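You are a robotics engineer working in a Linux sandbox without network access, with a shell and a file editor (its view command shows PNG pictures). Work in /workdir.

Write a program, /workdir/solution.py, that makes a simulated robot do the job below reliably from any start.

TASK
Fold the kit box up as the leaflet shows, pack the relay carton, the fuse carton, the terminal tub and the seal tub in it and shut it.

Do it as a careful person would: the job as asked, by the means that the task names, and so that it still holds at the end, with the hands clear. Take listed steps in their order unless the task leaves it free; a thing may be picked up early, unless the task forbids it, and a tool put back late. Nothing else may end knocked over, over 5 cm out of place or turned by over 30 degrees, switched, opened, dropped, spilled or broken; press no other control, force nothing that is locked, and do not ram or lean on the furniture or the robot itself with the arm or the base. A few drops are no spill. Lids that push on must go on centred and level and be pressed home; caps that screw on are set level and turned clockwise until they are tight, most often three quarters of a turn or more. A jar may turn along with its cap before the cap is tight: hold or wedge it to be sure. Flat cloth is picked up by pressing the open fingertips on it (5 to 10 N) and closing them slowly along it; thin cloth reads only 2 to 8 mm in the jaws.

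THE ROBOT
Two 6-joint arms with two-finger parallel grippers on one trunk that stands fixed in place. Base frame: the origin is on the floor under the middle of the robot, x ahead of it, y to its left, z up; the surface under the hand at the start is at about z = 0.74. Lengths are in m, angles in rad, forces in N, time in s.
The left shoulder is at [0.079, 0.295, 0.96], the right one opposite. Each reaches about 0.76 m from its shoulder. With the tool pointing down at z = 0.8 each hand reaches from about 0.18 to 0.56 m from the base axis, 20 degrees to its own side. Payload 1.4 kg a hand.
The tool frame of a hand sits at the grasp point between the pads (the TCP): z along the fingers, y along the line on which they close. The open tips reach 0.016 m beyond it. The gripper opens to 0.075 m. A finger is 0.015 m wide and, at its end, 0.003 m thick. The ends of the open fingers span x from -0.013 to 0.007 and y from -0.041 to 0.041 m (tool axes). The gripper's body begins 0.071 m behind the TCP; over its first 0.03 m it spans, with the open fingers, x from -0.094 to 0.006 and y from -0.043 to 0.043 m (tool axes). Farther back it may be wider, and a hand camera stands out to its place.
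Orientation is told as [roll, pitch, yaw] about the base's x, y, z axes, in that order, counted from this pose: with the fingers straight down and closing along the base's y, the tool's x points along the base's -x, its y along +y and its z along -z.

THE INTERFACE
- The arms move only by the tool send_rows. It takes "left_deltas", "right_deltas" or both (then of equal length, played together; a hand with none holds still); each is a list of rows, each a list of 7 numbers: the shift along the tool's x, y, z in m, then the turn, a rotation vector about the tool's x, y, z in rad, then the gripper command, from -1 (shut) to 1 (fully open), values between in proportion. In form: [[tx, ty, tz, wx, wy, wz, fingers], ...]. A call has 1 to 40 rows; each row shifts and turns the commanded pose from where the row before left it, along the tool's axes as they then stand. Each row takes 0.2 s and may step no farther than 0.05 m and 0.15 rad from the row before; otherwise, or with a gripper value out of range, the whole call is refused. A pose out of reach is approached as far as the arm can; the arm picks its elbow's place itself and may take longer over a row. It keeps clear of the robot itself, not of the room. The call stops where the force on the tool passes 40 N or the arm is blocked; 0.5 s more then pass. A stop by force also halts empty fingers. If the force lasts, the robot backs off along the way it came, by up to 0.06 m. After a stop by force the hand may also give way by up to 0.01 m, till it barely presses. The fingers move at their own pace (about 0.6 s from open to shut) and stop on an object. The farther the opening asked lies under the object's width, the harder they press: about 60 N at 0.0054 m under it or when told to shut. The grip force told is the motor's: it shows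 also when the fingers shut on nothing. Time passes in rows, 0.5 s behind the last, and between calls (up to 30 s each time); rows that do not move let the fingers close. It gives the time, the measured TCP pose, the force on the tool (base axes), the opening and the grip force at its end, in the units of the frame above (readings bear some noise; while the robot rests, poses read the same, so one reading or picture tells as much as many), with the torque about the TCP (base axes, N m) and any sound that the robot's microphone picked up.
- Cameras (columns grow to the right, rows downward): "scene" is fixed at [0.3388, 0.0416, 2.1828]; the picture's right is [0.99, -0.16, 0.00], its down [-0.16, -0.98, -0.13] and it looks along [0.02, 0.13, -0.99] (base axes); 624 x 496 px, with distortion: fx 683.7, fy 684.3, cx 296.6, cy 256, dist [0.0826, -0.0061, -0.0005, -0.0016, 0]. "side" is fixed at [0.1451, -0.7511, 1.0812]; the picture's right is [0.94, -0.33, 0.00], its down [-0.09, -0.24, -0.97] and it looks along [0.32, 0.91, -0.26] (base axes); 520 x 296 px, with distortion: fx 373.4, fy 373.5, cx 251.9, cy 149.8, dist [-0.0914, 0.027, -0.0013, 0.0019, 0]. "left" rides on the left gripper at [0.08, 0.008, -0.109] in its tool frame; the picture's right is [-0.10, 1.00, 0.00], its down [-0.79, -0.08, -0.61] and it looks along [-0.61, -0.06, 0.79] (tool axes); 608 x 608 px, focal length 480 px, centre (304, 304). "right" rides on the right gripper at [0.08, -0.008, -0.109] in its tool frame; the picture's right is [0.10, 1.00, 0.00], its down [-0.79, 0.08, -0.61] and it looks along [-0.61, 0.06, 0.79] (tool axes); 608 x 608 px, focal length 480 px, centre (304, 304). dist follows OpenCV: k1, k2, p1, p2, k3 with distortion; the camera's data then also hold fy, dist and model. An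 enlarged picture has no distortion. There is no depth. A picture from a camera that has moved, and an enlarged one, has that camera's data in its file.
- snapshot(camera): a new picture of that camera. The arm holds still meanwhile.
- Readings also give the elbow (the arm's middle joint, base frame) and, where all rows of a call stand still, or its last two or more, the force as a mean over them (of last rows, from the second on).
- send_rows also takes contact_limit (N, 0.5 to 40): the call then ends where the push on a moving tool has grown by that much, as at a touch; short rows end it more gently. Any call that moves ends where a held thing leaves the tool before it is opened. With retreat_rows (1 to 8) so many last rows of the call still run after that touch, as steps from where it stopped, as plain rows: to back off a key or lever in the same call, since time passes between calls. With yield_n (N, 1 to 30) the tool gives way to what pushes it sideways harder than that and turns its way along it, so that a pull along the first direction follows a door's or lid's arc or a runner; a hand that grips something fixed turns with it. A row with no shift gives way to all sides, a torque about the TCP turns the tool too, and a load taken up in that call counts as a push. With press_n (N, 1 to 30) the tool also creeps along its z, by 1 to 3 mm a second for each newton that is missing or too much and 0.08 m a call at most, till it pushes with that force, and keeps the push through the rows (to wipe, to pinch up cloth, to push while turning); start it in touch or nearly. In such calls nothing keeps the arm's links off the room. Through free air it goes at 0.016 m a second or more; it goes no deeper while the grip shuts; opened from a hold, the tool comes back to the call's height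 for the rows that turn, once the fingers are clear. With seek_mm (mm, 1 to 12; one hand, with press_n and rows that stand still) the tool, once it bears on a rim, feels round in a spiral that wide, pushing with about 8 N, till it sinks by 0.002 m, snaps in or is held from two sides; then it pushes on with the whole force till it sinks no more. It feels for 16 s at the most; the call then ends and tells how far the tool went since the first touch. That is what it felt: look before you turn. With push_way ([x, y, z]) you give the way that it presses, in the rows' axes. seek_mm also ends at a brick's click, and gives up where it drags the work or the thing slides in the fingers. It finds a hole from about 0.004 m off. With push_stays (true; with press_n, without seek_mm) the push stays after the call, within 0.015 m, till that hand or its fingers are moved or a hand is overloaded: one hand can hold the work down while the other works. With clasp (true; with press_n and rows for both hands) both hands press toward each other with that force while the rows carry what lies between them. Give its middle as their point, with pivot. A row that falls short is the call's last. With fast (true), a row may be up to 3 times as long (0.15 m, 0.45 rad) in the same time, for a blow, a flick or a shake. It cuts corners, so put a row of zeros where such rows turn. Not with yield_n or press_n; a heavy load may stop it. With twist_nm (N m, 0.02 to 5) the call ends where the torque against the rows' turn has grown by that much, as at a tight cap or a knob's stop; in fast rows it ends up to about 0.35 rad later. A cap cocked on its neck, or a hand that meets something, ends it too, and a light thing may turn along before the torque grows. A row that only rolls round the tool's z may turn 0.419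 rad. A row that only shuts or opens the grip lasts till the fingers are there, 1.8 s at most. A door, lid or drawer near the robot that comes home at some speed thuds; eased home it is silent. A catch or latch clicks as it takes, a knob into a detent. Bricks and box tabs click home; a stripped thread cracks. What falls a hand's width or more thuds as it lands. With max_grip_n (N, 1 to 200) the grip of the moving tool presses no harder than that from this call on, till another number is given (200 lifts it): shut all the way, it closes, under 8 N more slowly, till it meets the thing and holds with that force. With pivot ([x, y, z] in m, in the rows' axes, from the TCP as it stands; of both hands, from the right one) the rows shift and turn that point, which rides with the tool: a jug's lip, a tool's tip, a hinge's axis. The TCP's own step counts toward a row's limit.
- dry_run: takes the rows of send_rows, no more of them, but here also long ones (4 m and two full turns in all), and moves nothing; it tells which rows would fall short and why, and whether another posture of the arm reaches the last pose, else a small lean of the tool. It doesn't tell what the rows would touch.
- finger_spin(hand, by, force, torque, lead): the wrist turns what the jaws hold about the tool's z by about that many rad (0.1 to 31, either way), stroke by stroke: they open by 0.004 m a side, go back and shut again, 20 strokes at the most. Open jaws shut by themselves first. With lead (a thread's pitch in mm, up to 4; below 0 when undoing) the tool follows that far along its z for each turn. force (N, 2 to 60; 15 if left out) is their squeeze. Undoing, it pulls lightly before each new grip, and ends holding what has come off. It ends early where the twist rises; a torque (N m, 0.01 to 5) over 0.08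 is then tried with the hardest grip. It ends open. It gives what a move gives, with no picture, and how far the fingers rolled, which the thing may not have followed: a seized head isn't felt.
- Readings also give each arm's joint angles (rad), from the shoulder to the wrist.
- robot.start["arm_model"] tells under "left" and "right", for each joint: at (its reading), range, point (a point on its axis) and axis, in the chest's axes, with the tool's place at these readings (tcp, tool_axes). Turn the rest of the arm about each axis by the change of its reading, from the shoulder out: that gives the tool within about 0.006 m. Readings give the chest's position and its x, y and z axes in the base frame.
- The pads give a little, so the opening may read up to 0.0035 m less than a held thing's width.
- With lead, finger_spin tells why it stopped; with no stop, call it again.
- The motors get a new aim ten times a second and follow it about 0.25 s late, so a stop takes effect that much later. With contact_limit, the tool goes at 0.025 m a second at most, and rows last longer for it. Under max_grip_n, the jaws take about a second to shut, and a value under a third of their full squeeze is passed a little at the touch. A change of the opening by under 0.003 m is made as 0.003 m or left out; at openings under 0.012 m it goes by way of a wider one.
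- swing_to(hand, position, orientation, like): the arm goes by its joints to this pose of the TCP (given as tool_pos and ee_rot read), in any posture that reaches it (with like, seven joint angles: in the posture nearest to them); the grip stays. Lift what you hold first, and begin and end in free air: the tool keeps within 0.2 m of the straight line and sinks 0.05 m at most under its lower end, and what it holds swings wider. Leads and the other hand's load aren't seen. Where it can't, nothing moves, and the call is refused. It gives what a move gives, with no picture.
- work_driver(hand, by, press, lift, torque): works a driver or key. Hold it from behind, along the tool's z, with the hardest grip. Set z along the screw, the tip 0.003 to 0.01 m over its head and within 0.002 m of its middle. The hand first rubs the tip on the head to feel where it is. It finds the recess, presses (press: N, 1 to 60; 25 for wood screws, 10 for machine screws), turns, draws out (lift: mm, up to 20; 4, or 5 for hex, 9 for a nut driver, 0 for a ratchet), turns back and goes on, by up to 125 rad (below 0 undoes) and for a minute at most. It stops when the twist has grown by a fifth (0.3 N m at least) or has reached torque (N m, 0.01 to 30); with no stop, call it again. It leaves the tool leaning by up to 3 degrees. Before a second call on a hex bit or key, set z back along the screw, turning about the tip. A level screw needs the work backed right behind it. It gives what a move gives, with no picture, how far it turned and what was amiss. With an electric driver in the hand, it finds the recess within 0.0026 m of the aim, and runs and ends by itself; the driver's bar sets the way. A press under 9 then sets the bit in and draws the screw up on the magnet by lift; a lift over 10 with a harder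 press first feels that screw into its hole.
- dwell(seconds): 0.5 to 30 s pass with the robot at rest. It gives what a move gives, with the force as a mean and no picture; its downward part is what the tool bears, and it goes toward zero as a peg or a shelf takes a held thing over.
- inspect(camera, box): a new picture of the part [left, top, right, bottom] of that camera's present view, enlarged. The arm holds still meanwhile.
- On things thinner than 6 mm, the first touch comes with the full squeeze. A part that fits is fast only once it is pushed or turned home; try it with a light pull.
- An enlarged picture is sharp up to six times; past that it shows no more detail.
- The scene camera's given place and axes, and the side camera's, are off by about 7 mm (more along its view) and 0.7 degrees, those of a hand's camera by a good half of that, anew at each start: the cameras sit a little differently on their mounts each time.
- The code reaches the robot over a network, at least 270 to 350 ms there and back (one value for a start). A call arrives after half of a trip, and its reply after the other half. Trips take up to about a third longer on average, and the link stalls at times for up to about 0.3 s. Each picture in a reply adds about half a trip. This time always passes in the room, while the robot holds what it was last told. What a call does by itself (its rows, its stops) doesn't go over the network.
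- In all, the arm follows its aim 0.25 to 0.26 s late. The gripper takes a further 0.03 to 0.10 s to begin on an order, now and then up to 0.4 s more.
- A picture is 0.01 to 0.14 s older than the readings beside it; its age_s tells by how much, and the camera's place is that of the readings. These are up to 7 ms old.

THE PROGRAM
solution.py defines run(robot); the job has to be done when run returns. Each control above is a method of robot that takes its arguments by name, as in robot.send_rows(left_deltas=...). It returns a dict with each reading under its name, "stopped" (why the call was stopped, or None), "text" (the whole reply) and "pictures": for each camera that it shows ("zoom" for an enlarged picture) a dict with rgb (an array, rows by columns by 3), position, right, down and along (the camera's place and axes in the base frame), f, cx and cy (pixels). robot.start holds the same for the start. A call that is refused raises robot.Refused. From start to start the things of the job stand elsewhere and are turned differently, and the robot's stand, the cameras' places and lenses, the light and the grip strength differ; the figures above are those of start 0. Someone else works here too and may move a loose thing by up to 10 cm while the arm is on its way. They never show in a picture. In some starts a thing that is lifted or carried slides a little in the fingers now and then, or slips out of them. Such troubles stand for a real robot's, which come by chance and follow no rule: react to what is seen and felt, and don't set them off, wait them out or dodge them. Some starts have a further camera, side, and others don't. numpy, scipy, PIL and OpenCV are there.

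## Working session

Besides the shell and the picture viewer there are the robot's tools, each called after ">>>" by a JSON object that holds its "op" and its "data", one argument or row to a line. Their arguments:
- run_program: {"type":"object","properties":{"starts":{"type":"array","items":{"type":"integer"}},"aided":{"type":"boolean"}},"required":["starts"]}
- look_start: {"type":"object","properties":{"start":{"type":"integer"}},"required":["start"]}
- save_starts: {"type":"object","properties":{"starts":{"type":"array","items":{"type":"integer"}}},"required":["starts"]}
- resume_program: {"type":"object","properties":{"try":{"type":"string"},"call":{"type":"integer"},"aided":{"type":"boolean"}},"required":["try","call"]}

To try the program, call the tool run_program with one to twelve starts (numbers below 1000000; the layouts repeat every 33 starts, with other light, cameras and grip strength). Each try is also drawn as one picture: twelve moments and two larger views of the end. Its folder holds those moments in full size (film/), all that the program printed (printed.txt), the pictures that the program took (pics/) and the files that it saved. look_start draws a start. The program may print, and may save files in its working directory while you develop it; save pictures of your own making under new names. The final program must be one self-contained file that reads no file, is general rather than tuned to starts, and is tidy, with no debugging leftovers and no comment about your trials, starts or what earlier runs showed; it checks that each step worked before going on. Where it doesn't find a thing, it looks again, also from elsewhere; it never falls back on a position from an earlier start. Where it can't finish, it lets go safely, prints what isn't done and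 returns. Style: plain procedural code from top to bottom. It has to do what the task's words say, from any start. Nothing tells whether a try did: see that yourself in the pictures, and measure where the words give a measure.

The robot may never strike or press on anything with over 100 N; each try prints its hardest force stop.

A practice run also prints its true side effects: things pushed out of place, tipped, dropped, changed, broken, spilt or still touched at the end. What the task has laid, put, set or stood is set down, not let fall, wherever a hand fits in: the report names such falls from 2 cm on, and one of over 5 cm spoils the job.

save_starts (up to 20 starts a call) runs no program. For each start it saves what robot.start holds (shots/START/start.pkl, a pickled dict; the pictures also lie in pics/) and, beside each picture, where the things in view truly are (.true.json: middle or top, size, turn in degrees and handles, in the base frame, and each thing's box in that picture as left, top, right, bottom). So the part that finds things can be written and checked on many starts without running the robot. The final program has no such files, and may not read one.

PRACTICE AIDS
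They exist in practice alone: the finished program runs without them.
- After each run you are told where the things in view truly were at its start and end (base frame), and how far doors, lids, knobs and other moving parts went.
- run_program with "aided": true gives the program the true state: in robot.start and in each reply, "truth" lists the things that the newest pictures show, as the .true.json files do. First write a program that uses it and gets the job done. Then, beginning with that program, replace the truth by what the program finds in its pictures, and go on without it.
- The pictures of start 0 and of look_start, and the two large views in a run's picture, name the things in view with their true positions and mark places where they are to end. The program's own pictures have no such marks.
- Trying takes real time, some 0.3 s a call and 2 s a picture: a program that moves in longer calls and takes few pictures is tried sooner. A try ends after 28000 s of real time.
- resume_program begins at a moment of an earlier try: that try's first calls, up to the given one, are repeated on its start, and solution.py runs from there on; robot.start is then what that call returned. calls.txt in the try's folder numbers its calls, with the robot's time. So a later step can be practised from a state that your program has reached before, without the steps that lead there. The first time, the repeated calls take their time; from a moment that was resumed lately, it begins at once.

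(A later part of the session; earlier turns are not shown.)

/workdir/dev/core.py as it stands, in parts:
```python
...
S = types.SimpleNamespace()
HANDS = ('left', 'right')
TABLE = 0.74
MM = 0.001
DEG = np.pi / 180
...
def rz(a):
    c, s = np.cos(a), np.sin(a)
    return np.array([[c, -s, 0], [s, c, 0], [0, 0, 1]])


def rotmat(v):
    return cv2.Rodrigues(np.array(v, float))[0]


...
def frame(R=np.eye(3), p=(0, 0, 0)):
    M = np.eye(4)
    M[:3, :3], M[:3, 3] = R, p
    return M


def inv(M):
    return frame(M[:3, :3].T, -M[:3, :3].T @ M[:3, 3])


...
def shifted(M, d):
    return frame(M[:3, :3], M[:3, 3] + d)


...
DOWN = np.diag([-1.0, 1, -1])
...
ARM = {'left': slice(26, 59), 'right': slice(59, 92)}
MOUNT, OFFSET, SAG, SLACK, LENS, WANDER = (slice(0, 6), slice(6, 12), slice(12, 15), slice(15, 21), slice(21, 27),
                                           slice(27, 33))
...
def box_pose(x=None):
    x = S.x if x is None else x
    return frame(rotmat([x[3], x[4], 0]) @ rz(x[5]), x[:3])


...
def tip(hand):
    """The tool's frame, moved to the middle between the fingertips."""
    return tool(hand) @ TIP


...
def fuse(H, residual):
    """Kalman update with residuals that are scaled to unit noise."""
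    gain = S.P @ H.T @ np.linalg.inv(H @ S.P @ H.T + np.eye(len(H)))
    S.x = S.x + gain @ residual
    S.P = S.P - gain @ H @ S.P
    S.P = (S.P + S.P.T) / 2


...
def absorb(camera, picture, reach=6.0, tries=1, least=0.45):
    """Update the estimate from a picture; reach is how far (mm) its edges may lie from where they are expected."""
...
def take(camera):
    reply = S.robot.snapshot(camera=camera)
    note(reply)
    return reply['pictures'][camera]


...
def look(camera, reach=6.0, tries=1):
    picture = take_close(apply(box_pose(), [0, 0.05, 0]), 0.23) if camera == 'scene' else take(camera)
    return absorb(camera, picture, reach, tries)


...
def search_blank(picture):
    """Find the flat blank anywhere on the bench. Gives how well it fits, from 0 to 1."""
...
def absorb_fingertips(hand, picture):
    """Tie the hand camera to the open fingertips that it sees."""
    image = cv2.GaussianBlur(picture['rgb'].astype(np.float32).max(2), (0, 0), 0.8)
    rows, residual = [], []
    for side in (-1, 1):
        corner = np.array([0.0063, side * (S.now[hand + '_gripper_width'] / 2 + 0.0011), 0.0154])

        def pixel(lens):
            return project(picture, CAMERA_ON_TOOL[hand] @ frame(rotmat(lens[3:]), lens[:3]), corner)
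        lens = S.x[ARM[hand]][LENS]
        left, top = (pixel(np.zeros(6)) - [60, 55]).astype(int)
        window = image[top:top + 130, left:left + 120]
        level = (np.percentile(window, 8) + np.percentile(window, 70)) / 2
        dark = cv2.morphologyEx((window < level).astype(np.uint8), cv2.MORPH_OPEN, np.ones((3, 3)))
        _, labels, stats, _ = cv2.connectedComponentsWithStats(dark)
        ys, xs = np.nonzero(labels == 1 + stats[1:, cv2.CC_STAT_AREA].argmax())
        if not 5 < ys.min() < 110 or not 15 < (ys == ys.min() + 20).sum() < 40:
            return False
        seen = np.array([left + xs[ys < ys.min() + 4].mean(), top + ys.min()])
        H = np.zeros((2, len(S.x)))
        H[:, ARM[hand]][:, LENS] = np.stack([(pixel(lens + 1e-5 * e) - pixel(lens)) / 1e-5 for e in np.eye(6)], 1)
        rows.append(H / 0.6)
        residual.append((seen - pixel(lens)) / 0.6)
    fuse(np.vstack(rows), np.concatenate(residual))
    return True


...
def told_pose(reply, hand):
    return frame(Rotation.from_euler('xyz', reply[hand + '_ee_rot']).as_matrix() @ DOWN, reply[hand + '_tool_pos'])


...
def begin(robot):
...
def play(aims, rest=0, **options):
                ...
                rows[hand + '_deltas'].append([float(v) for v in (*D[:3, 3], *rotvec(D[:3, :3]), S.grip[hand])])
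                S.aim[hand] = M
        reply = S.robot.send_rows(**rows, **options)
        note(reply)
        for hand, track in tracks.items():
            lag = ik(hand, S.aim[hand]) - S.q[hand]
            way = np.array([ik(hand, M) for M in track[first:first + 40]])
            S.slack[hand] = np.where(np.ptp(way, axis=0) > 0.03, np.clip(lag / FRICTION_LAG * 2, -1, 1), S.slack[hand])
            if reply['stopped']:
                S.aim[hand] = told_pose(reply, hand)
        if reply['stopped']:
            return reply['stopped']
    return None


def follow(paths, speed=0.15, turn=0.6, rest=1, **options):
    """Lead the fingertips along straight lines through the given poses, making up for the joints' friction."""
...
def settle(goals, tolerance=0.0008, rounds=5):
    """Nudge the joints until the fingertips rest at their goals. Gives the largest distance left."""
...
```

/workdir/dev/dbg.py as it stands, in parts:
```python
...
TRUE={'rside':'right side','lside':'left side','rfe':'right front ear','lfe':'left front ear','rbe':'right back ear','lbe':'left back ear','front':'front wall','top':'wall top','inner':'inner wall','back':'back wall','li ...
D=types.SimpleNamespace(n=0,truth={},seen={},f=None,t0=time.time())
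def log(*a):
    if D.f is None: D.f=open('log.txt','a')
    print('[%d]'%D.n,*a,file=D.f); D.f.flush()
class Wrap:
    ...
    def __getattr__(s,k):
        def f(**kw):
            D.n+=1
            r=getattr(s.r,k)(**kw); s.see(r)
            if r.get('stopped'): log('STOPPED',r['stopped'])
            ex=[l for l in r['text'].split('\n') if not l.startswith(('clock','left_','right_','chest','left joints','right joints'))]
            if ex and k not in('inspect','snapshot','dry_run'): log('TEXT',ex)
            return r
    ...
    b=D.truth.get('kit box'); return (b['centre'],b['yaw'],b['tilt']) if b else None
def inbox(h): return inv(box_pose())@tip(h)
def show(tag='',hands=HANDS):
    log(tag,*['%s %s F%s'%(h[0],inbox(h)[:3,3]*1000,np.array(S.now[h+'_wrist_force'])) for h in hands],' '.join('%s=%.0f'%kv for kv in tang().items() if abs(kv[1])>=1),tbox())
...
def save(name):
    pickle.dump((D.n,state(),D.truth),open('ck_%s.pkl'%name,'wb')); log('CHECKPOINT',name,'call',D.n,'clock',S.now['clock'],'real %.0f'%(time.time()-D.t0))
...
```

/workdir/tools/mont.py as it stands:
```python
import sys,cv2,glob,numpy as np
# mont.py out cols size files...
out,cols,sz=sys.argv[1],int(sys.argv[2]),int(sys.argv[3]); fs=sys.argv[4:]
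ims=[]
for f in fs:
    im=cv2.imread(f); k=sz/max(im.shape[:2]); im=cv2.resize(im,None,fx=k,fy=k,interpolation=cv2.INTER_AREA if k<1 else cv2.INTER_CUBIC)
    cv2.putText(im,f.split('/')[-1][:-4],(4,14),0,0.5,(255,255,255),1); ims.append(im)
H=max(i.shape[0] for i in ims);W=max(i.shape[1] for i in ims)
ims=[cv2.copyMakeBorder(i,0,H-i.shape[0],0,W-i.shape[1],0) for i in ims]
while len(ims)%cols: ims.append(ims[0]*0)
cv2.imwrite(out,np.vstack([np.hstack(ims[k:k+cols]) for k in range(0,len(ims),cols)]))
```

```bash
cd /workdir
cut -c1-230 runs/008_start1/log.txt
```

```text
[2] search 0.9442146420478821
[2] look scene True fit 0.83 n 289 0.1s jump box [ 371.9 -148.2] -93.6 ([0.365, -0.138, 0.741], -94.0, 0) 
[3] look scene True fit 0.90 n 661 0.1s jump box [ 368.4 -146.2] -93.4 ([0.365, -0.138, 0.741], -94.0, 0) 
[4] TEXT ['left hand out of reach, approached as far as the arm can: row 9 (row 9: joint 4 at its end (1 is at the shoulder); short by 0.039 m and 0.052 rad)']
[5] TEXT ["left hand out of reach, approached as far as the arm can: row 4 (row 4: the arm would meet the robot's body; short by 0.019 m and 0.035 rad)"]
[8] left [-23.8 252.9  -4.6] [-181.1  240.2  -88.2] [-157.7  186.7  -80.9] [-164.9  206.1  -86.4] [-153.9  195.6  -79.7]
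[9] tips False [0. 0. 0. 0. 0. 0.]
[9] look left True fit 0.71 n 168 1.0s jump [-5.9 18.3  5.9] box [ 366.6 -145.4] -93.4 ([0.365, -0.138, 0.741], -94.0, 0) 
[14] left [ 46.1 240.   61. ] [-105.7  217.6  -70.9] [-91.3 165.3 -38.5] [-90.6 184.3 -50.5] [-85.1 175.1 -43.1]
[15] look left True fit 0.95 n 194 0.2s jump [-0.7  2.1 -0.3] box [ 366.2 -145.6] -93.4 ([0.365, -0.138, 0.741], -94.0, 0) 
[20] left [ 98.7 173.6  89.2] [-35.2  29.9 -41.3] [-17.6  21.7   0.2] [-11.8  22.   -7.1] [-11.3  21.1  -7.7]
[21] look left True fit 0.84 n 512 0.2s jump [-0.8 -0.7  2.5] box [ 364.2 -146.2] -93.5 ([0.365, -0.138, 0.741], -94.0, 0) 
[26] left [ 82.  158.8  83. ] [-39.7  21.3 -36.6] [-1.5  3.9  4.6] [-1.1  2.  -1.9] [ 0.7  0.5 -0.3]
[27] look left True fit 0.85 n 504 0.2s jump [ 1.4 -1.9  0.7] box [ 364.2 -146.2] -93.5 ([0.365, -0.138, 0.741], -94.0, 0) 
[29] TEXT ["left hand out of reach, approached as far as the arm can: row 4 (row 4: the arm would meet the robot's body; short by 0.013 m and 0.017 rad)"]
[30] TEXT ["left hand out of reach, approached as far as the arm can: row 1 (row 1: the arm would meet the robot's body; short by 0.026 m and 0.052 rad)"]
[31] TEXT ["left hand out of reach, approached as far as the arm can: row 1 (row 1: the arm would meet the robot's body; short by 0.046 m and 0.122 rad)"]
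[32] TEXT ["left hand out of reach, approached as far as the arm can: row 1 (row 1: the arm would meet the robot's body; short by 0.046 m and 0.122 rad)"]
[32] left [104.9 161.5  76. ] [  9.2  72.5 -15.3] [  8.2  71.  -15. ] [  8.1  70.9 -15.1] [  8.1  70.9 -15.1]
[33] look left True fit 0.91 n 386 0.1s jump [ 2.2 -0.5  0.3] box [ 364.9 -146.3] -93.5 ([0.365, -0.138, 0.741], -94.0, 0) 
[34] [22.  -3.4 -6.3 12.9  1.6  0.6 16.2  4.2  1.2 88.1 25.  89.5 -1.1  3.5 10.6  3.1  1.9  1.2  1.2  0.4  0.8  1.8  1.2 -0.4  1.9 -1.7 -1.4 -0.  -0.  -0.   0.   0.  -0. ]
[35] TEXT ['right hand out of reach, approached as far as the arm can: row 6 (row 6: joint 4 at its end (1 is at the shoulder); short by 0.013 m and 0.035 rad)']
[36] TEXT ['right hand out of reach, approached as far as the arm can: row 1 (row 1: joint 4 at its end (1 is at the shoulder); short by 0.012 m and 0.035 rad)']
[38] TEXT ['right hand out of reach, approached as far as the arm can: row 1 (row 1: joint 4 at its end (1 is at the shoulder); short by 0.009 m and 0.017 rad)']
[39] right [-19.7 -77.2  -3.2] [-26.5 -54.7 -13. ] [-66.6 -27.5 -34. ] [-60.1 -29.6 -35.5] [-70.6 -38.5 -35.6]
[40] tips True [ 2.  -2.1 -4.3  1.4  1.   2.3]
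[40] look right True fit 0.82 n 439 0.2s jump [10.4  7.2  8.9] box [ 363.9 -145.7] -93.5 ([0.365, -0.138, 0.741], -94.0, 0) 
[45] right [  -7.4 -121.5   15.8] [-19.8  -4.6 -12.2] [ -5.6 -10.7  -6.6] [-2.3 -2.   0.7] [-0.3  0.4  3.3]
[46] look right True fit 0.86 n 508 0.2s jump [ 1.8  0.5 -2.8] box [ 363.5 -145.1] -93.5 ([0.365, -0.138, 0.741], -94.0, 0) 
[51] right [  -1.1 -114.1   13.9] [-21.5  12.1 -13.8] [-0.  -9.6  2.1] [-1.4 -0.2 -1. ] [1.8 0.9 1.2]
[52] look right True fit 0.93 n 337 0.1s jump [1.6 0.6 0.9] box [ 364.5 -144.2] -93.4 ([0.365, -0.138, 0.741], -94.0, 0) 
[57] right [  -8.1 -105.1   -0.3] [-21.6  11.7   0.5] [ 0.2 -1.8  2.2] [ 1.  -1.1  1.1] [-0.6  0.9  3.5]
[58] look right True fit 0.86 n 504 0.2s jump [ 0.4  0.9 -0.6] box [ 364.  -144.5] -93.5 ([0.365, -0.138, 0.741], -94.0, 0) 
[60] TEXT ["right hand out of reach, approached as far as the arm can: row 2 (row 2: the arm would meet the robot's body; short by 0.038 m and 0.105 rad)"]
[61] TEXT ["right hand out of reach, approached as far as the arm can: row 1 (row 1: the arm would meet the robot's body; short by 0.036 m and 0.105 rad)"]
[62] TEXT ["right hand out of reach, approached as far as the arm can: row 1 (row 1: the arm would meet the robot's body; short by 0.037 m and 0.105 rad)"]
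[63] TEXT ["right hand out of reach, approached as far as the arm can: row 1 (row 1: the arm would meet the robot's body; short by 0.036 m and 0.105 rad)"]
[63] right [  11.5 -100.4    4.2] [  0.4 -65.4   2.6] [  0.7 -65.7   2.7] [  0.7 -65.7   2.8] [  0.8 -65.6   2.8]
[64] look right True fit 0.88 n 453 0.1s jump [-0.8 -0.4 -2.2] box [ 363.9 -144.3] -93.5 ([0.365, -0.138, 0.741], -94.0, 0) 
[65] TEXT ["right hand out of reach, approached as far as the arm can: row 1 (row 1: the arm would meet the robot's body; short by 0.046 m and 0.14 rad)"]
[65] [ 13.4 -19.6  -3.4  -9.2   1.8  -0.2  -6.4   4.9 -15.2  66.7 -38.5 -14.4   0.2   2.2  11.    2.7   0.7   0.7   1.7   0.8   2.1   1.7  -2.9  -4.5  -4.4   2.8   2.8   1.6   0.4  -0.4  -0.2
  -1.9   0.1]
[65] CHECKPOINT cal call 65 clock 105.5 real 86
```

```bash
cd /workdir
python3 - <<'E'
s=open('dev/core.py').read()
s=s.replace("""            if reply['stopped']:
                S.aim[hand] = told_pose(reply, hand)
        if reply['stopped']:
            return reply['stopped']
""","""            if reply['stopped'] or hand + ' hand out of reach' in reply['text']:
                S.aim[hand] = told_pose(reply, hand)
        if reply['stopped'] or 'out of reach' in reply['text']:
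            return reply['stopped'] or 'out of reach'
""")
s+='''

def attitude(camera, lean_to=0.0, lean=0.0):
    """Fingers down with the hand camera towards one bearing, then the hand leant towards another (degrees)."""
    axis = np.array([-np.sin(lean_to * DEG), np.cos(lean_to * DEG), 0])
    return rotmat(axis * lean * DEG) @ rz((camera - 180) * DEG) @ DOWN


def at(x, y, z, R):
    """A fingertip pose over the box: mm in the box's axes, z above the bench."""
    return frame(rz(S.x[5]), [S.x[0], S.x[1], TABLE]) @ frame(R, np.array([x, y, z]) * MM)
'''
open('dev/core.py','w').write(s)
s=open('dev/dbg.py').read()
s=s.replace("def inbox(h): return inv(box_pose())@tip(h)","def inbox(h): return inv(at(0,0,0,np.eye(3)))@tip(h)")
open('dev/dbg.py','w').write(s)
E
cat > dev/exp.py <<'E'
from dbg import *
SG={'left':-1,'right':1}
def park(h): return frame(DOWN,[0.30,-SG[h]*0.40,0.93])
def calibrate(robot):
    begin(Wrap(robot))
    follow({h:[park(h)] for h in HANDS},0.22)
    p=take('scene'); log('search',search_blank(p)); absorb('scene',p,8); look('scene',3)
    for h in HANDS:
        s=SG[h]
        for k,(x,y,z,cam,to,lean) in enumerate([(30,30,170,-60,0,0),(60,10,110,-10,-90,10),(60,40,90,-100,0,25),(100,20,50,-80,0,35),(0,20,60,-50,90,15)]):
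            if s<0: x,cam,to=-x,-180-cam,180-to
            M=at(x,y,z,attitude(cam,to,lean))
            follow({h:[M]},0.2); e0=(tip(h)[:3,3]-M[:3,3])*1000
            es=[]
            for i in range(3):
                settle({h:M},0.0005,1); es.append((tip(h)[:3,3]-M[:3,3])*1000)
            log(h,e0,*es)
            p=take(h)
            if k<2: log('tips',absorb_fingertips(h,p),S.x[ARM[h]][LENS]*1000)
            absorb(h,p,30 if k==0 else 12,6)
        follow({h:[shifted(M,[0,0,0.08]),park(h)]},0.22)
    save('cal')
E
cat > solution.py <<'E'
import sys; sys.path.insert(0,'/workdir/dev')
from exp import *
def run(robot):
    calibrate(robot)
    RL=attitude(-90,180,20); RR=attitude(-90,0,30)
    S.grip['right']=S.grip['left']=-1
    follow({'left':[at(-30,0,60,RL),at(-30,0,15,RL)],'right':[at(140,0,60,RR),at(140,0,12,RR)]})
    look('left');look('right')
    settle({'left':at(-30,0,12,RL),'right':at(138,0,8,RR)}); show('above')
    save('above')
    for z in (6,2,-2,-6,-10,-14):
        follow({'left':[at(-30,0,z,RL)]}); show('z%d'%z,['left'])
    for z in (4,0,-4,-8):
        follow({'right':[at(138,0,z,RR)]}); show('z%d'%z,['right'])
    look('right')
    for x in (134,130,126,122,118):
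        follow({'right':[at(x,0,-6,RR)]}); show('x%d'%x,['right'])
    look('right')
    for z in (-2,2,6,10,14,18,22,26):
        follow({'right':[at(118,0,z,RR)]}); show('z%d'%z,['right'])
    take('right')
E
```

```text
(no output)
```

>>> {"op": "run_program", "data": {
  "starts": [24],
  "aided": true
}}

```text
start 24: the program ran to its end; ended at 111 s after 89 calls; force stops 0; side effects: kit box is still touched; kit box right side is still touched; picture: runs/009_start24/film.png
truly, at the start (base frame, m): kit box middle [0.393, 0.037, 0.741], turned -81.0 degrees; relay carton middle [0.569, 0.239, 0.755], turned -139.0 degrees; kit box inside top [0.395, 0.038, 0.743], turned -81.0 degrees; fuse carton middle [0.562, 0.323, 0.75], turned -135.0 degrees; terminal tub middle [0.363, -0.221, 0.753], turned -41.0 degrees; seal tub middle [0.435, -0.215, 0.751], turned 36.0 degrees; kit box right front ear middle [0.321, -0.084, 0.741], turned to -0.0 degrees (shut 90.0, open 0.0); kit box right side middle [0.411, -0.069, 0.741], turned to 0.0 degrees (shut 90.0, open 0.0); kit box front wall middle [0.306, 0.023, 0.741], turned to -0.0 degrees (shut 90.0, open 0.0); kit box wall top middle [0.281, 0.019, 0.741], turned to -0.0 degrees (shut 90.0, open 0.0); kit box inner wall middle [0.257, 0.015, 0.741], turned to -0.0 degrees (shut 90.0, open 0.0); kit box right back ear middle [0.497, -0.055, 0.741], turned to 0.0 degrees (shut 90.0, open 0.0); kit box back wall middle [0.48, 0.052, 0.741], turned to -0.0 degrees (shut 90.0, open 0.0); kit box left front ear middle [0.286, 0.129, 0.741], turned to -0.0 degrees (shut 90.0, open 0.0); kit box left side middle [0.375, 0.144, 0.741], turned to 0.0 degrees (shut 90.0, open 0.0); kit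 box right lid wing middle [0.581, -0.031, 0.741], turned to 0.0 degrees (shut 90.0, open 0.0)
truly, at the end (base frame, m): kit box middle [0.393, 0.037, 0.741], turned -81.0 degrees; relay carton middle [0.569, 0.239, 0.755], turned -139.0 degrees; kit box inside top [0.395, 0.037, 0.743], turned -81.0 degrees; fuse carton middle [0.562, 0.323, 0.75], turned -135.0 degrees; terminal tub middle [0.363, -0.221, 0.753], turned -41.0 degrees; seal tub middle [0.435, -0.215, 0.751], turned 36.0 degrees; kit box right side middle [0.41, -0.07, 0.741], turned to 0.0 degrees (shut 90.0, open 0.0); kit box left side middle [0.375, 0.144, 0.741], turned to 0.0 degrees (shut 90.0, open 0.0); kit box right back ear middle [0.497, -0.055, 0.742], turned to 0.0 degrees (shut 90.0, open 0.0); kit box back wall middle [0.48, 0.051, 0.741], turned to 0.0 degrees (shut 90.0, open 0.0); kit box front wall middle [0.306, 0.023, 0.741], turned to -0.0 degrees (shut 90.0, open 0.0); kit box right front ear middle [0.321, -0.084, 0.742], turned to 0.0 degrees (shut 90.0, open 0.0); kit box left back ear middle [0.462, 0.158, 0.741], turned to 0.0 degrees (shut 90.0, open 0.0); kit box left front ear middle [0.286, 0.129, 0.742], turned to -0.0 degrees (shut 90.0, open 0.0); kit box wall top middle [0.281, 0.019, 0.742], turned to -0.0 degrees (shut 90.0, open 0.0); kit box inner wall middle [0.257, 0.015, 0.741], turned to -0.0 degrees (shut 90.0, open 0.0)
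truly, parts that move: kit box right front ear turns from 90 (shut) to 0 (open) degrees: -0 at the start, -0 to -0 on the way, 0 at the end; kit box right side turns from 90 (shut) to 0 (open) degrees: 0 at the start, 0 to 0 on the way, 0 at the end; kit box front wall turns from 90 (shut) to 0 (open) degrees: -0 at the start, -0 to -0 on the way, -0 at the end; kit box wall top turns from 90 (shut) to 0 (open) degrees: -0 at the start, -0 to -0 on the way, -0 at the end; kit box inner wall turns from 90 (shut) to 0 (open) degrees: -0 at the start, -0 to -0 on the way, -0 at the end; kit box right back ear turns from 90 (shut) to 0 (open) degrees: 0 at the start, 0 to 0 on the way, 0 at the end; kit box back wall turns from 90 (shut) to 0 (open) degrees: -0 at the start, -0 to -0 on the way, 0 at the end; kit box left front ear turns from 90 (shut) to 0 (open) degrees: -0 at the start, -0 to -0 on the way, -0 at the end
```

```bash
cd /workdir; cut -c1-200 $(ls -d runs/*|tail -1)/log.txt
```

```text
[2] search 0.9209277629852295
[2] look scene True fit 0.70 n 388 0.1s jump box [383.6  38.8] -80.6 ([0.393, 0.037, 0.741], -81.0, 0) 
[3] look scene True fit 0.87 n 722 0.1s jump box [382.7  34.2] -80.6 ([0.393, 0.037, 0.741], -81.0, 0) 
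[7] left [-1.9 -1.4  3.4] [-1.3 -0.1 -2.3] [-0.6  0.7 -1.6] [ 1.2 -0.8  1.7]
[8] tips True [ 1.5  0.2  3.  -0.2  0.7  2.4]
[8] look left True fit 0.85 n 520 0.2s jump [ 13.1 -11.7   5.4] box [384.1  34.1] -80.6 ([0.393, 0.037, 0.741], -81.0, 0) 
[12] left [-0.9  0.1 -2.4] [-1.   0.3 -0. ] [-1.3  0.8  1.1] [ 0.5 -0.5  0.4]
[13] tips True [ 1.6  0.1  3.  -1.   0.2  2.7]
[13] look left True fit 0.85 n 465 0.2s jump [ 0.8  0.9 -0. ] box [384.   34.2] -80.5 ([0.393, 0.037, 0.741], -81.0, 0) 
[17] left [-2.   0.8 -2.7] [-1.   0.1 -1.6] [ 1.4 -0.3  1. ] [0.5 0.3 1. ]
[18] look left True fit 0.93 n 467 0.1s jump [-3.4 -1.5  1.9] box [384.3  32.6] -80.8 ([0.393, 0.037, 0.741], -81.0, 0) 
[22] left [-1.9 -0.5 -1.2] [-0.1  0.4 -1.4] [-0.5  0.6 -1.5] [0.8 0.  0.9]
[23] look left True fit 0.89 n 353 0.1s jump [ 0.  -1.2 -0.3] box [384.1  32.8] -80.7 ([0.393, 0.037, 0.741], -81.0, 0) 
[24] TEXT ['left hand out of reach, approached as far as the arm can: row 7 (row 7: joint 4 at its end (1 is at the shoulder); short by 0.008 m and 0.087 rad)']
[25] TEXT ['left hand out of reach, approached as far as the arm can: row 1 (row 1: joint 4 at its end (1 is at the shoulder); short by 0.005 m and 0.07 rad)']
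[26] TEXT ['left hand out of reach, approached as far as the arm can: row 1 (row 1: joint 4 at its end (1 is at the shoulder); short by 0.007 m and 0.052 rad)']
[27] TEXT ['left hand out of reach, approached as far as the arm can: row 1 (row 1: joint 4 at its end (1 is at the shoulder); short by 0.007 m and 0.052 rad)']
[27] left [-12.8  14.7  -8.7] [-11.9  13.8 -10.8] [-15.6  14.7 -11. ] [-16.   13.8 -10.4]
[28] look left True fit 0.90 n 211 0.1s jump [-2.1 -2.2 -0.8] box [384.6  33.3] -80.7 ([0.393, 0.037, 0.741], -81.0, 0) 
[29] TEXT ['left hand out of reach, approached as far as the arm can: row 1 (row 1: joint 4 at its end (1 is at the shoulder); short by 0.018 m and 0.017 rad)']
[30] TEXT ['right hand out of reach, approached as far as the arm can: row 9 (row 9: the arm would meet the other arm; short by 0.032 m and 0.052 rad)']
[31] TEXT ['right hand out of reach, approached as far as the arm can: row 1 (row 1: the arm would meet the other arm; short by 0.048 m and 0.087 rad)']
[32] TEXT ['right hand out of reach, approached as far as the arm can: row 1 (row 1: the arm would meet the other arm; short by 0.047 m and 0.087 rad)']
[33] TEXT ['right hand out of reach, approached as far as the arm can: row 1 (row 1: the arm would meet the other arm; short by 0.048 m and 0.087 rad)']
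[33] right [ -30.7 -104.9    5.8] [ -31.  -105.     6.2] [ -31.  -104.9    6.2] [ -30.9 -104.9    6.2]
[34] tips True [ -8.    0.2  25.2  -7.4 -20.  111.8]
[34] look right True fit 0.89 n 386 0.2s jump [  3.1 -24.4  22.7] box [385.8  33. ] -80.8 ([0.393, 0.037, 0.741], -81.0, 0) 
[35] TEXT ['right hand out of reach, approached as far as the arm can: row 1 (row 1: the arm would meet the other arm; short by 0.038 m and 0.052 rad)']
[36] TEXT ['right hand out of reach, approached as far as the arm can: row 1 (row 1: the arm would meet the other arm; short by 0.017 m and 0.14 rad)']
[37] TEXT ['right hand out of reach, approached as far as the arm can: row 1 (row 1: the arm would meet the other arm; short by 0.017 m and 0.14 rad)']
[38] TEXT ['right hand out of reach, approached as far as the arm can: row 1 (row 1: the arm would meet the other arm; short by 0.017 m and 0.14 rad)']
[38] right [-40.  -78.4  89.3] [-40.  -78.4  89.3] [-40.  -78.4  89.3] [-39.9 -78.3  89.3]
[39] tips True [ -4.2  -2.5  22.5 -25.3 -42.1 112.4]
[39] look right True fit 0.88 n 383 0.1s jump [ 1.1  0.3 -0.1] box [385.1  33.1] -80.8 ([0.393, 0.037, 0.741], -81.0, 0) 
[40] TEXT ['right hand out of reach, approached as far as the arm can: row 1 (row 1: the arm would meet the other arm; short by 0.021 m and 0.14 rad)']
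[41] TEXT ['right hand out of reach, approached as far as the arm can: row 1 (row 1: the arm would meet the other arm; short by 0.025 m and 0.14 rad)']
[42] TEXT ['right hand out of reach, approached as far as the arm can: row 1 (row 1: the arm would meet the other arm; short by 0.024 m and 0.14 rad)']
[43] TEXT ['right hand out of reach, approached as far as the arm can: row 1 (row 1: the arm would meet the other arm; short by 0.025 m and 0.14 rad)']
[43] right [-68.  -82.2 107.6] [-67.9 -82.2 107.6] [-67.9 -82.2 107.6] [-67.9 -82.1 107.6]
[44] look right True fit 0.87 n 375 0.1s jump [1.8 1.  0.1] box [385.   33.1] -80.8 ([0.393, 0.037, 0.741], -81.0, 0) 
[45] TEXT ['right hand out of reach, approached as far as the arm can: row 1 (row 1: the arm would meet the other arm; short by 0.024 m and 0.122 rad)']
[46] TEXT ['right hand out of reach, approached as far as the arm can: row 1 (row 1: the arm would meet the other arm; short by 0.027 m and 0.122 rad)']
[47] TEXT ['right hand out of reach, approached as far as the arm can: row 1 (row 1: the arm would meet the other arm; short by 0.026 m and 0.122 rad)']
[48] TEXT ['right hand out of reach, approached as far as the arm can: row 1 (row 1: the arm would meet the other arm; short by 0.027 m and 0.122 rad)']
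[48] right [-53.  -40.9 147.8] [-53.  -40.9 147.8] [-53.  -40.8 147.8] [-52.9 -40.8 147.8]
[49] look right True fit 0.86 n 386 0.2s jump [ 0.  -0.1 -0.1] box [385.   33.1] -80.8 ([0.393, 0.037, 0.741], -81.0, 0) 
[50] TEXT ['right hand out of reach, approached as far as the arm can: row 1 (row 1: the arm would meet the other arm; short by 0.033 m and 0.122 rad)']
[51] TEXT ['right hand out of reach, approached as far as the arm can: row 1 (row 1: the arm would meet the other arm; short by 0.045 m and 0.087 rad)']
[52] TEXT ['right hand out of reach, approached as far as the arm can: row 1 (row 1: the arm would meet the other arm; short by 0.045 m and 0.087 rad)']
[53] TEXT ['right hand out of reach, approached as far as the arm can: row 1 (row 1: the arm would meet the other arm; short by 0.046 m and 0.087 rad)']
[53] right [ -36.7 -139.6  137.7] [ -36.7 -139.6  137.7] [ -36.7 -139.6  137.7] [ -36.6 -139.5  137.7]
[54] look right True fit 0.89 n 384 0.1s jump [-0.1 -0.2  0.1] box [384.9  33. ] -80.8 ([0.393, 0.037, 0.741], -81.0, 0) 
[55] TEXT ['right hand out of reach, approached as far as the arm can: row 1 (row 1: the arm would meet the other arm; short by 0.035 m and 0.087 rad)']
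[55] CHECKPOINT cal call 55 clock 69.3 real 59
[57] look left True fit 0.83 n 473 0.1s jump [0.6 0.8 1.2] box [384.7  32.9] -80.8 ([0.393, 0.037, 0.741], -81.0, 0) 
[58] look right True fit 0.91 n 131 0.1s jump [ 3.4 -2.9  0.6] box [385.2  34. ] -80.6 ([0.393, 0.037, 0.741], -81.0, 0) 
[63] above l [-30.   -0.   11.5] F[ 2.  -0.4 -1. ] r [141.1  -3.6  14. ] F[ -1.3 -13.5  20.2]  ([0.393, 0.037, 0.741], -81.0, 0)
[63] CHECKPOINT above call 63 clock 80.0 real 69
[64] z6 l [-30.2  -0.3   9.7] F[0.8 0.6 0.4]  ([0.393, 0.037, 0.741], -81.0, 0)
[65] z2 l [-29.5   1.1   9.6] F[ 0.2 -1.   1.9]  ([0.393, 0.037, 0.741], -81.0, 0)
[66] z-2 l [-30.4  -0.2   5. ] F[-0.4  0.1  1.3]  ([0.393, 0.037, 0.741], -81.0, 0)
[67] z-6 l [-30.4  -0.2   4.6] F[-0.8  0.6  3.4]  ([0.393, 0.037, 0.741], -81.0, 0)
[68] z-10 l [-30.2  -0.2   4.5] F[0.8 1.2 6.1]  ([0.393, 0.037, 0.741], -81.0, 0)
[69] z-14 l [-30.2  -0.2   4.5] F[0.1 3.5 8.4]  ([0.393, 0.037, 0.741], -81.0, 0)
[70] z4 r [142.4  -3.9  15.2] F[-0.9 -3.9  7.9]  ([0.393, 0.037, 0.741], -81.0, 0)
[71] z0 r [142.5  -3.7  15.1] F[-3.1 -3.2  9.1]  ([0.393, 0.037, 0.741], -81.0, 0)
[72] z-4 r [142.6  -3.7  14.9] F[-4.3 -4.3 10.7]  ([0.393, 0.037, 0.741], -81.0, 0)
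[73] z-8 r [142.5  -3.7  14.5] F[-5.4 -5.9 12.6]  ([0.393, 0.037, 0.741], -81.0, 0)
[74] look right True fit 0.87 n 131 0.1s jump [1.3 1.7 0.9] box [385.   34.3] -80.6 ([0.393, 0.037, 0.741], -81.0, 0) 
[75] x134 r [142.8  -1.6  16.4] F[ 0.5 -8.3  9.1]  ([0.393, 0.037, 0.741], -81.0, 0)
[76] x130 r [142.6  -2.   15.5] F[-2.8 -9.7 12.2]  ([0.393, 0.037, 0.741], -81.0, 0)
[77] x126 r [142.2  -2.2  15.5] F[-1.5 -9.8 13.9]  ([0.393, 0.037, 0.741], -81.0, 0)
[78] x122 r [141.8  -2.4  15.7] F[ -1.2 -10.4  13.7]  ([0.393, 0.037, 0.741], -81.0, 0)
[79] x118 r [141.4  -2.8  15.2] F[  0.7 -11.7  15. ]  ([0.393, 0.037, 0.741], -81.0, 0)
[80] look right True fit 0.85 n 110 0.1s jump [1.3 0.5 0.8] box [384.8  34.5] -80.7 ([0.393, 0.037, 0.741], -81.0, 0) 
[81] z-2 r [140.8  -1.9  16.4] F[ 5.6 -7.9  8.8]  ([0.393, 0.037, 0.741], -81.0, 0)
[82] z2 r [138.7  -0.7  16.5] F[ 3.  -7.2  9.4]  ([0.393, 0.037, 0.741], -81.0, 0)
[83] z6 r [135.8   0.5  16.4] F[ 2.2 -5.3  6.3]  ([0.393, 0.037, 0.741], -81.0, 0)
[84] z10 r [131.6   1.2  16.5] F[ 1.9 -4.   3.7]  ([0.393, 0.037, 0.741], -81.0, 0)
[85] z14 r [131.5   1.3  16.7] F[ 1.  -4.3  2.3]  ([0.393, 0.037, 0.741], -81.0, 0)
[86] z18 r [131.5   1.3  16.9] F[-0.5 -4.3  1.1]  ([0.393, 0.037, 0.741], -81.0, 0)
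[87] z22 r [131.7   0.4  17.2] F[ 0.6 -3.  -0.9]  ([0.393, 0.037, 0.741], -81.0, 0)
[88] z26 r [131.6   0.3  17.4] F[ 4.2 -3.2 -2.1]  ([0.393, 0.037, 0.741], -81.0, 0)
```

```bash
cd /workdir
python3 - <<'E'
s=open('dev/core.py').read()
s=s.replace("""    fuse(np.vstack(rows), np.concatenate(residual))
    return True
""","""    H, residual = np.vstack(rows), np.concatenate(residual)
    if residual @ np.linalg.solve(H @ S.P @ H.T + np.eye(4), residual) > 25:
        return False
    fuse(H, residual)
    return True
""")
open('dev/core.py','w').write(s)
s=open('dev/dbg.py').read()
s=s.replace("            return r\n        return f","            if k=='send_rows' and 'out of reach' in r['text'] and D.strict: raise SystemExit('short')\n            return r\n        return f").replace("D=types.SimpleNamespace(","D=types.SimpleNamespace(strict=True,")
s=s.replace("if ex and k not","if ex and k not").replace("log('TEXT',ex)","log('TEXT',str(ex)[:220])")
open('dev/dbg.py','w').write(s)
s=open('dev/exp.py').read()
s=s.replace("(0,20,60,-50,90,15)","(40,60,60,-50,-90,10)").replace("for i in range(3):","for i in range(0):").replace("            log(h,e0,*es)\n","")
open('dev/exp.py','w').write(s)
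E
```

```text
(no output)
```

>>> {"op": "run_program", "data": {
  "starts": [24],
  "aided": true
}}

```text
start 24: the program crashed; ended at 28 s after 15 calls; force stops 0; side effects: none; picture: runs/010_start24/film.png
truly, at the start (base frame, m): kit box middle [0.393, 0.037, 0.741], turned -81.0 degrees; relay carton middle [0.569, 0.239, 0.755], turned -139.0 degrees; kit box inside top [0.395, 0.038, 0.743], turned -81.0 degrees; fuse carton middle [0.562, 0.323, 0.75], turned -135.0 degrees; terminal tub middle [0.363, -0.221, 0.753], turned -41.0 degrees; seal tub middle [0.435, -0.215, 0.751], turned 36.0 degrees; kit box right front ear middle [0.321, -0.084, 0.741], turned to -0.0 degrees (shut 90.0, open 0.0); kit box right side middle [0.411, -0.069, 0.741], turned to 0.0 degrees (shut 90.0, open 0.0); kit box front wall middle [0.306, 0.023, 0.741], turned to -0.0 degrees (shut 90.0, open 0.0); kit box wall top middle [0.281, 0.019, 0.741], turned to -0.0 degrees (shut 90.0, open 0.0); kit box inner wall middle [0.257, 0.015, 0.741], turned to -0.0 degrees (shut 90.0, open 0.0); kit box right back ear middle [0.497, -0.055, 0.741], turned to 0.0 degrees (shut 90.0, open 0.0); kit box back wall middle [0.48, 0.052, 0.741], turned to -0.0 degrees (shut 90.0, open 0.0); kit box left front ear middle [0.286, 0.129, 0.741], turned to -0.0 degrees (shut 90.0, open 0.0); kit box left side middle [0.375, 0.144, 0.741], turned to 0.0 degrees (shut 90.0, open 0.0); kit box right lid wing middle [0.581, -0.031, 0.741], turned to 0.0 degrees (shut 90.0, open 0.0)
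truly, at the end (base frame, m): kit box middle [0.393, 0.037, 0.741], turned -81.0 degrees; relay carton middle [0.569, 0.239, 0.755], turned -139.0 degrees; kit box inside top [0.395, 0.038, 0.743], turned -81.0 degrees; fuse carton middle [0.562, 0.323, 0.75], turned -135.0 degrees; terminal tub middle [0.363, -0.221, 0.753], turned -41.0 degrees; seal tub middle [0.435, -0.215, 0.751], turned 36.0 degrees; kit box right side middle [0.411, -0.069, 0.741], turned to 0.0 degrees (shut 90.0, open 0.0); kit box right back ear middle [0.497, -0.055, 0.741], turned to 0.0 degrees (shut 90.0, open 0.0); kit box right front ear middle [0.321, -0.084, 0.741], turned to -0.0 degrees (shut 90.0, open 0.0); kit box back wall middle [0.48, 0.052, 0.741], turned to -0.0 degrees (shut 90.0, open 0.0); kit box front wall middle [0.306, 0.023, 0.741], turned to -0.0 degrees (shut 90.0, open 0.0); kit box wall top middle [0.281, 0.019, 0.741], turned to -0.0 degrees (shut 90.0, open 0.0); kit box inner wall middle [0.257, 0.015, 0.741], turned to -0.0 degrees (shut 90.0, open 0.0); kit box right lid wing middle [0.581, -0.031, 0.741], turned to 0.0 degrees (shut 90.0, open 0.0); kit box left side middle [0.375, 0.144, 0.741], turned to 0.0 degrees (shut 90.0, open 0.0); kit box lid middle [0.562, 0.065, 0.741], turned to -0.0 degrees (shut 90.0, open 0.0)
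truly, parts that move: kit box right front ear turns from 90 (shut) to 0 (open) degrees: -0 at the start, -0 to -0 on the way, -0 at the end; kit box right side turns from 90 (shut) to 0 (open) degrees: 0 at the start, 0 to 0 on the way, 0 at the end; kit box front wall turns from 90 (shut) to 0 (open) degrees: -0 at the start, -0 to -0 on the way, -0 at the end; kit box wall top turns from 90 (shut) to 0 (open) degrees: -0 at the start, -0 to -0 on the way, -0 at the end; kit box inner wall turns from 90 (shut) to 0 (open) degrees: -0 at the start, -0 to -0 on the way, -0 at the end; kit box right back ear turns from 90 (shut) to 0 (open) degrees: 0 at the start, 0 to 0 on the way, 0 at the end; kit box back wall turns from 90 (shut) to 0 (open) degrees: -0 at the start, -0 to -0 on the way, -0 at the end; kit box left front ear turns from 90 (shut) to 0 (open) degrees: -0 at the start, -0 to -0 on the way, -0 at the end
short
```

```bash
cd /workdir; cut -c1-150 $(ls -d runs/*|tail -1)/log.txt | sed 's/(\[0.393.*0)//'
```

```text
[2] search 0.9209399223327637
[2] look scene True fit 0.67 n 388 0.1s jump box [382.6  41.9] -80.6  
[3] look scene True fit 0.86 n 722 0.1s jump box [382.7  35.3] -80.7  
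[5] tips True [ 1.5  0.2  3.  -0.2  0.7  2.5]
[5] look left True fit 0.86 n 529 0.2s jump [ 12.4 -11.6   5.2] box [384.1  35.1] -80.7  
[7] tips True [ 1.6  0.1  3.  -1.   0.3  2.7]
[7] look left True fit 0.84 n 463 0.1s jump [0.1 0.8 0.6] box [383.9  34.9] -80.6  
[9] look left True fit 0.92 n 491 0.1s jump [-2.  -1.7  1.3] box [383.9  33.9] -80.8  
[11] look left True fit 0.88 n 339 0.1s jump [-0.9 -0.6 -1.3] box [384.1  34.1] -80.8  
[13] look left True fit 0.85 n 463 0.1s jump [ 0.3 -1.1  0.6] box [384.4  34.2] -80.8  
[15] TEXT ['right hand out of reach, approached as far as the arm can: row 10 (row 10: joint 4 at its end (1 is at the shoulder); short by 0.01 m and 
```

```bash
cd /workdir && ls && wc -l dev/*.py solution.py && cat solution.py
```

```text
dev
pics
runs
shots
solution.py
start0
tools
view
   83 dev/box.py
  701 dev/core.py
   60 dev/dbg.py
   21 dev/exp.py
   48 dev/kin.py
   21 solution.py
  934 total
import sys; sys.path.insert(0,'/workdir/dev')
from exp import *
def run(robot):
    calibrate(robot)
    RL=attitude(-90,180,20); RR=attitude(-90,0,30)
    S.grip['right']=S.grip['left']=-1
    follow({'left':[at(-30,0,60,RL),at(-30,0,15,RL)],'right':[at(140,0,60,RR),at(140,0,12,RR)]})
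    look('left');look('right')
    settle({'left':at(-30,0,12,RL),'right':at(138,0,8,RR)}); show('above')
    save('above')
    for z in (6,2,-2,-6,-10,-14):
        follow({'left':[at(-30,0,z,RL)]}); show('z%d'%z,['left'])
    for z in (4,0,-4,-8):
        follow({'right':[at(138,0,z,RR)]}); show('z%d'%z,['right'])
    look('right')
    for x in (134,130,126,122,118):
        follow({'right':[at(x,0,-6,RR)]}); show('x%d'%x,['right'])
    look('right')
    for z in (-2,2,6,10,14,18,22,26):
        follow({'right':[at(118,0,z,RR)]}); show('z%d'%z,['right'])
    take('right')
```

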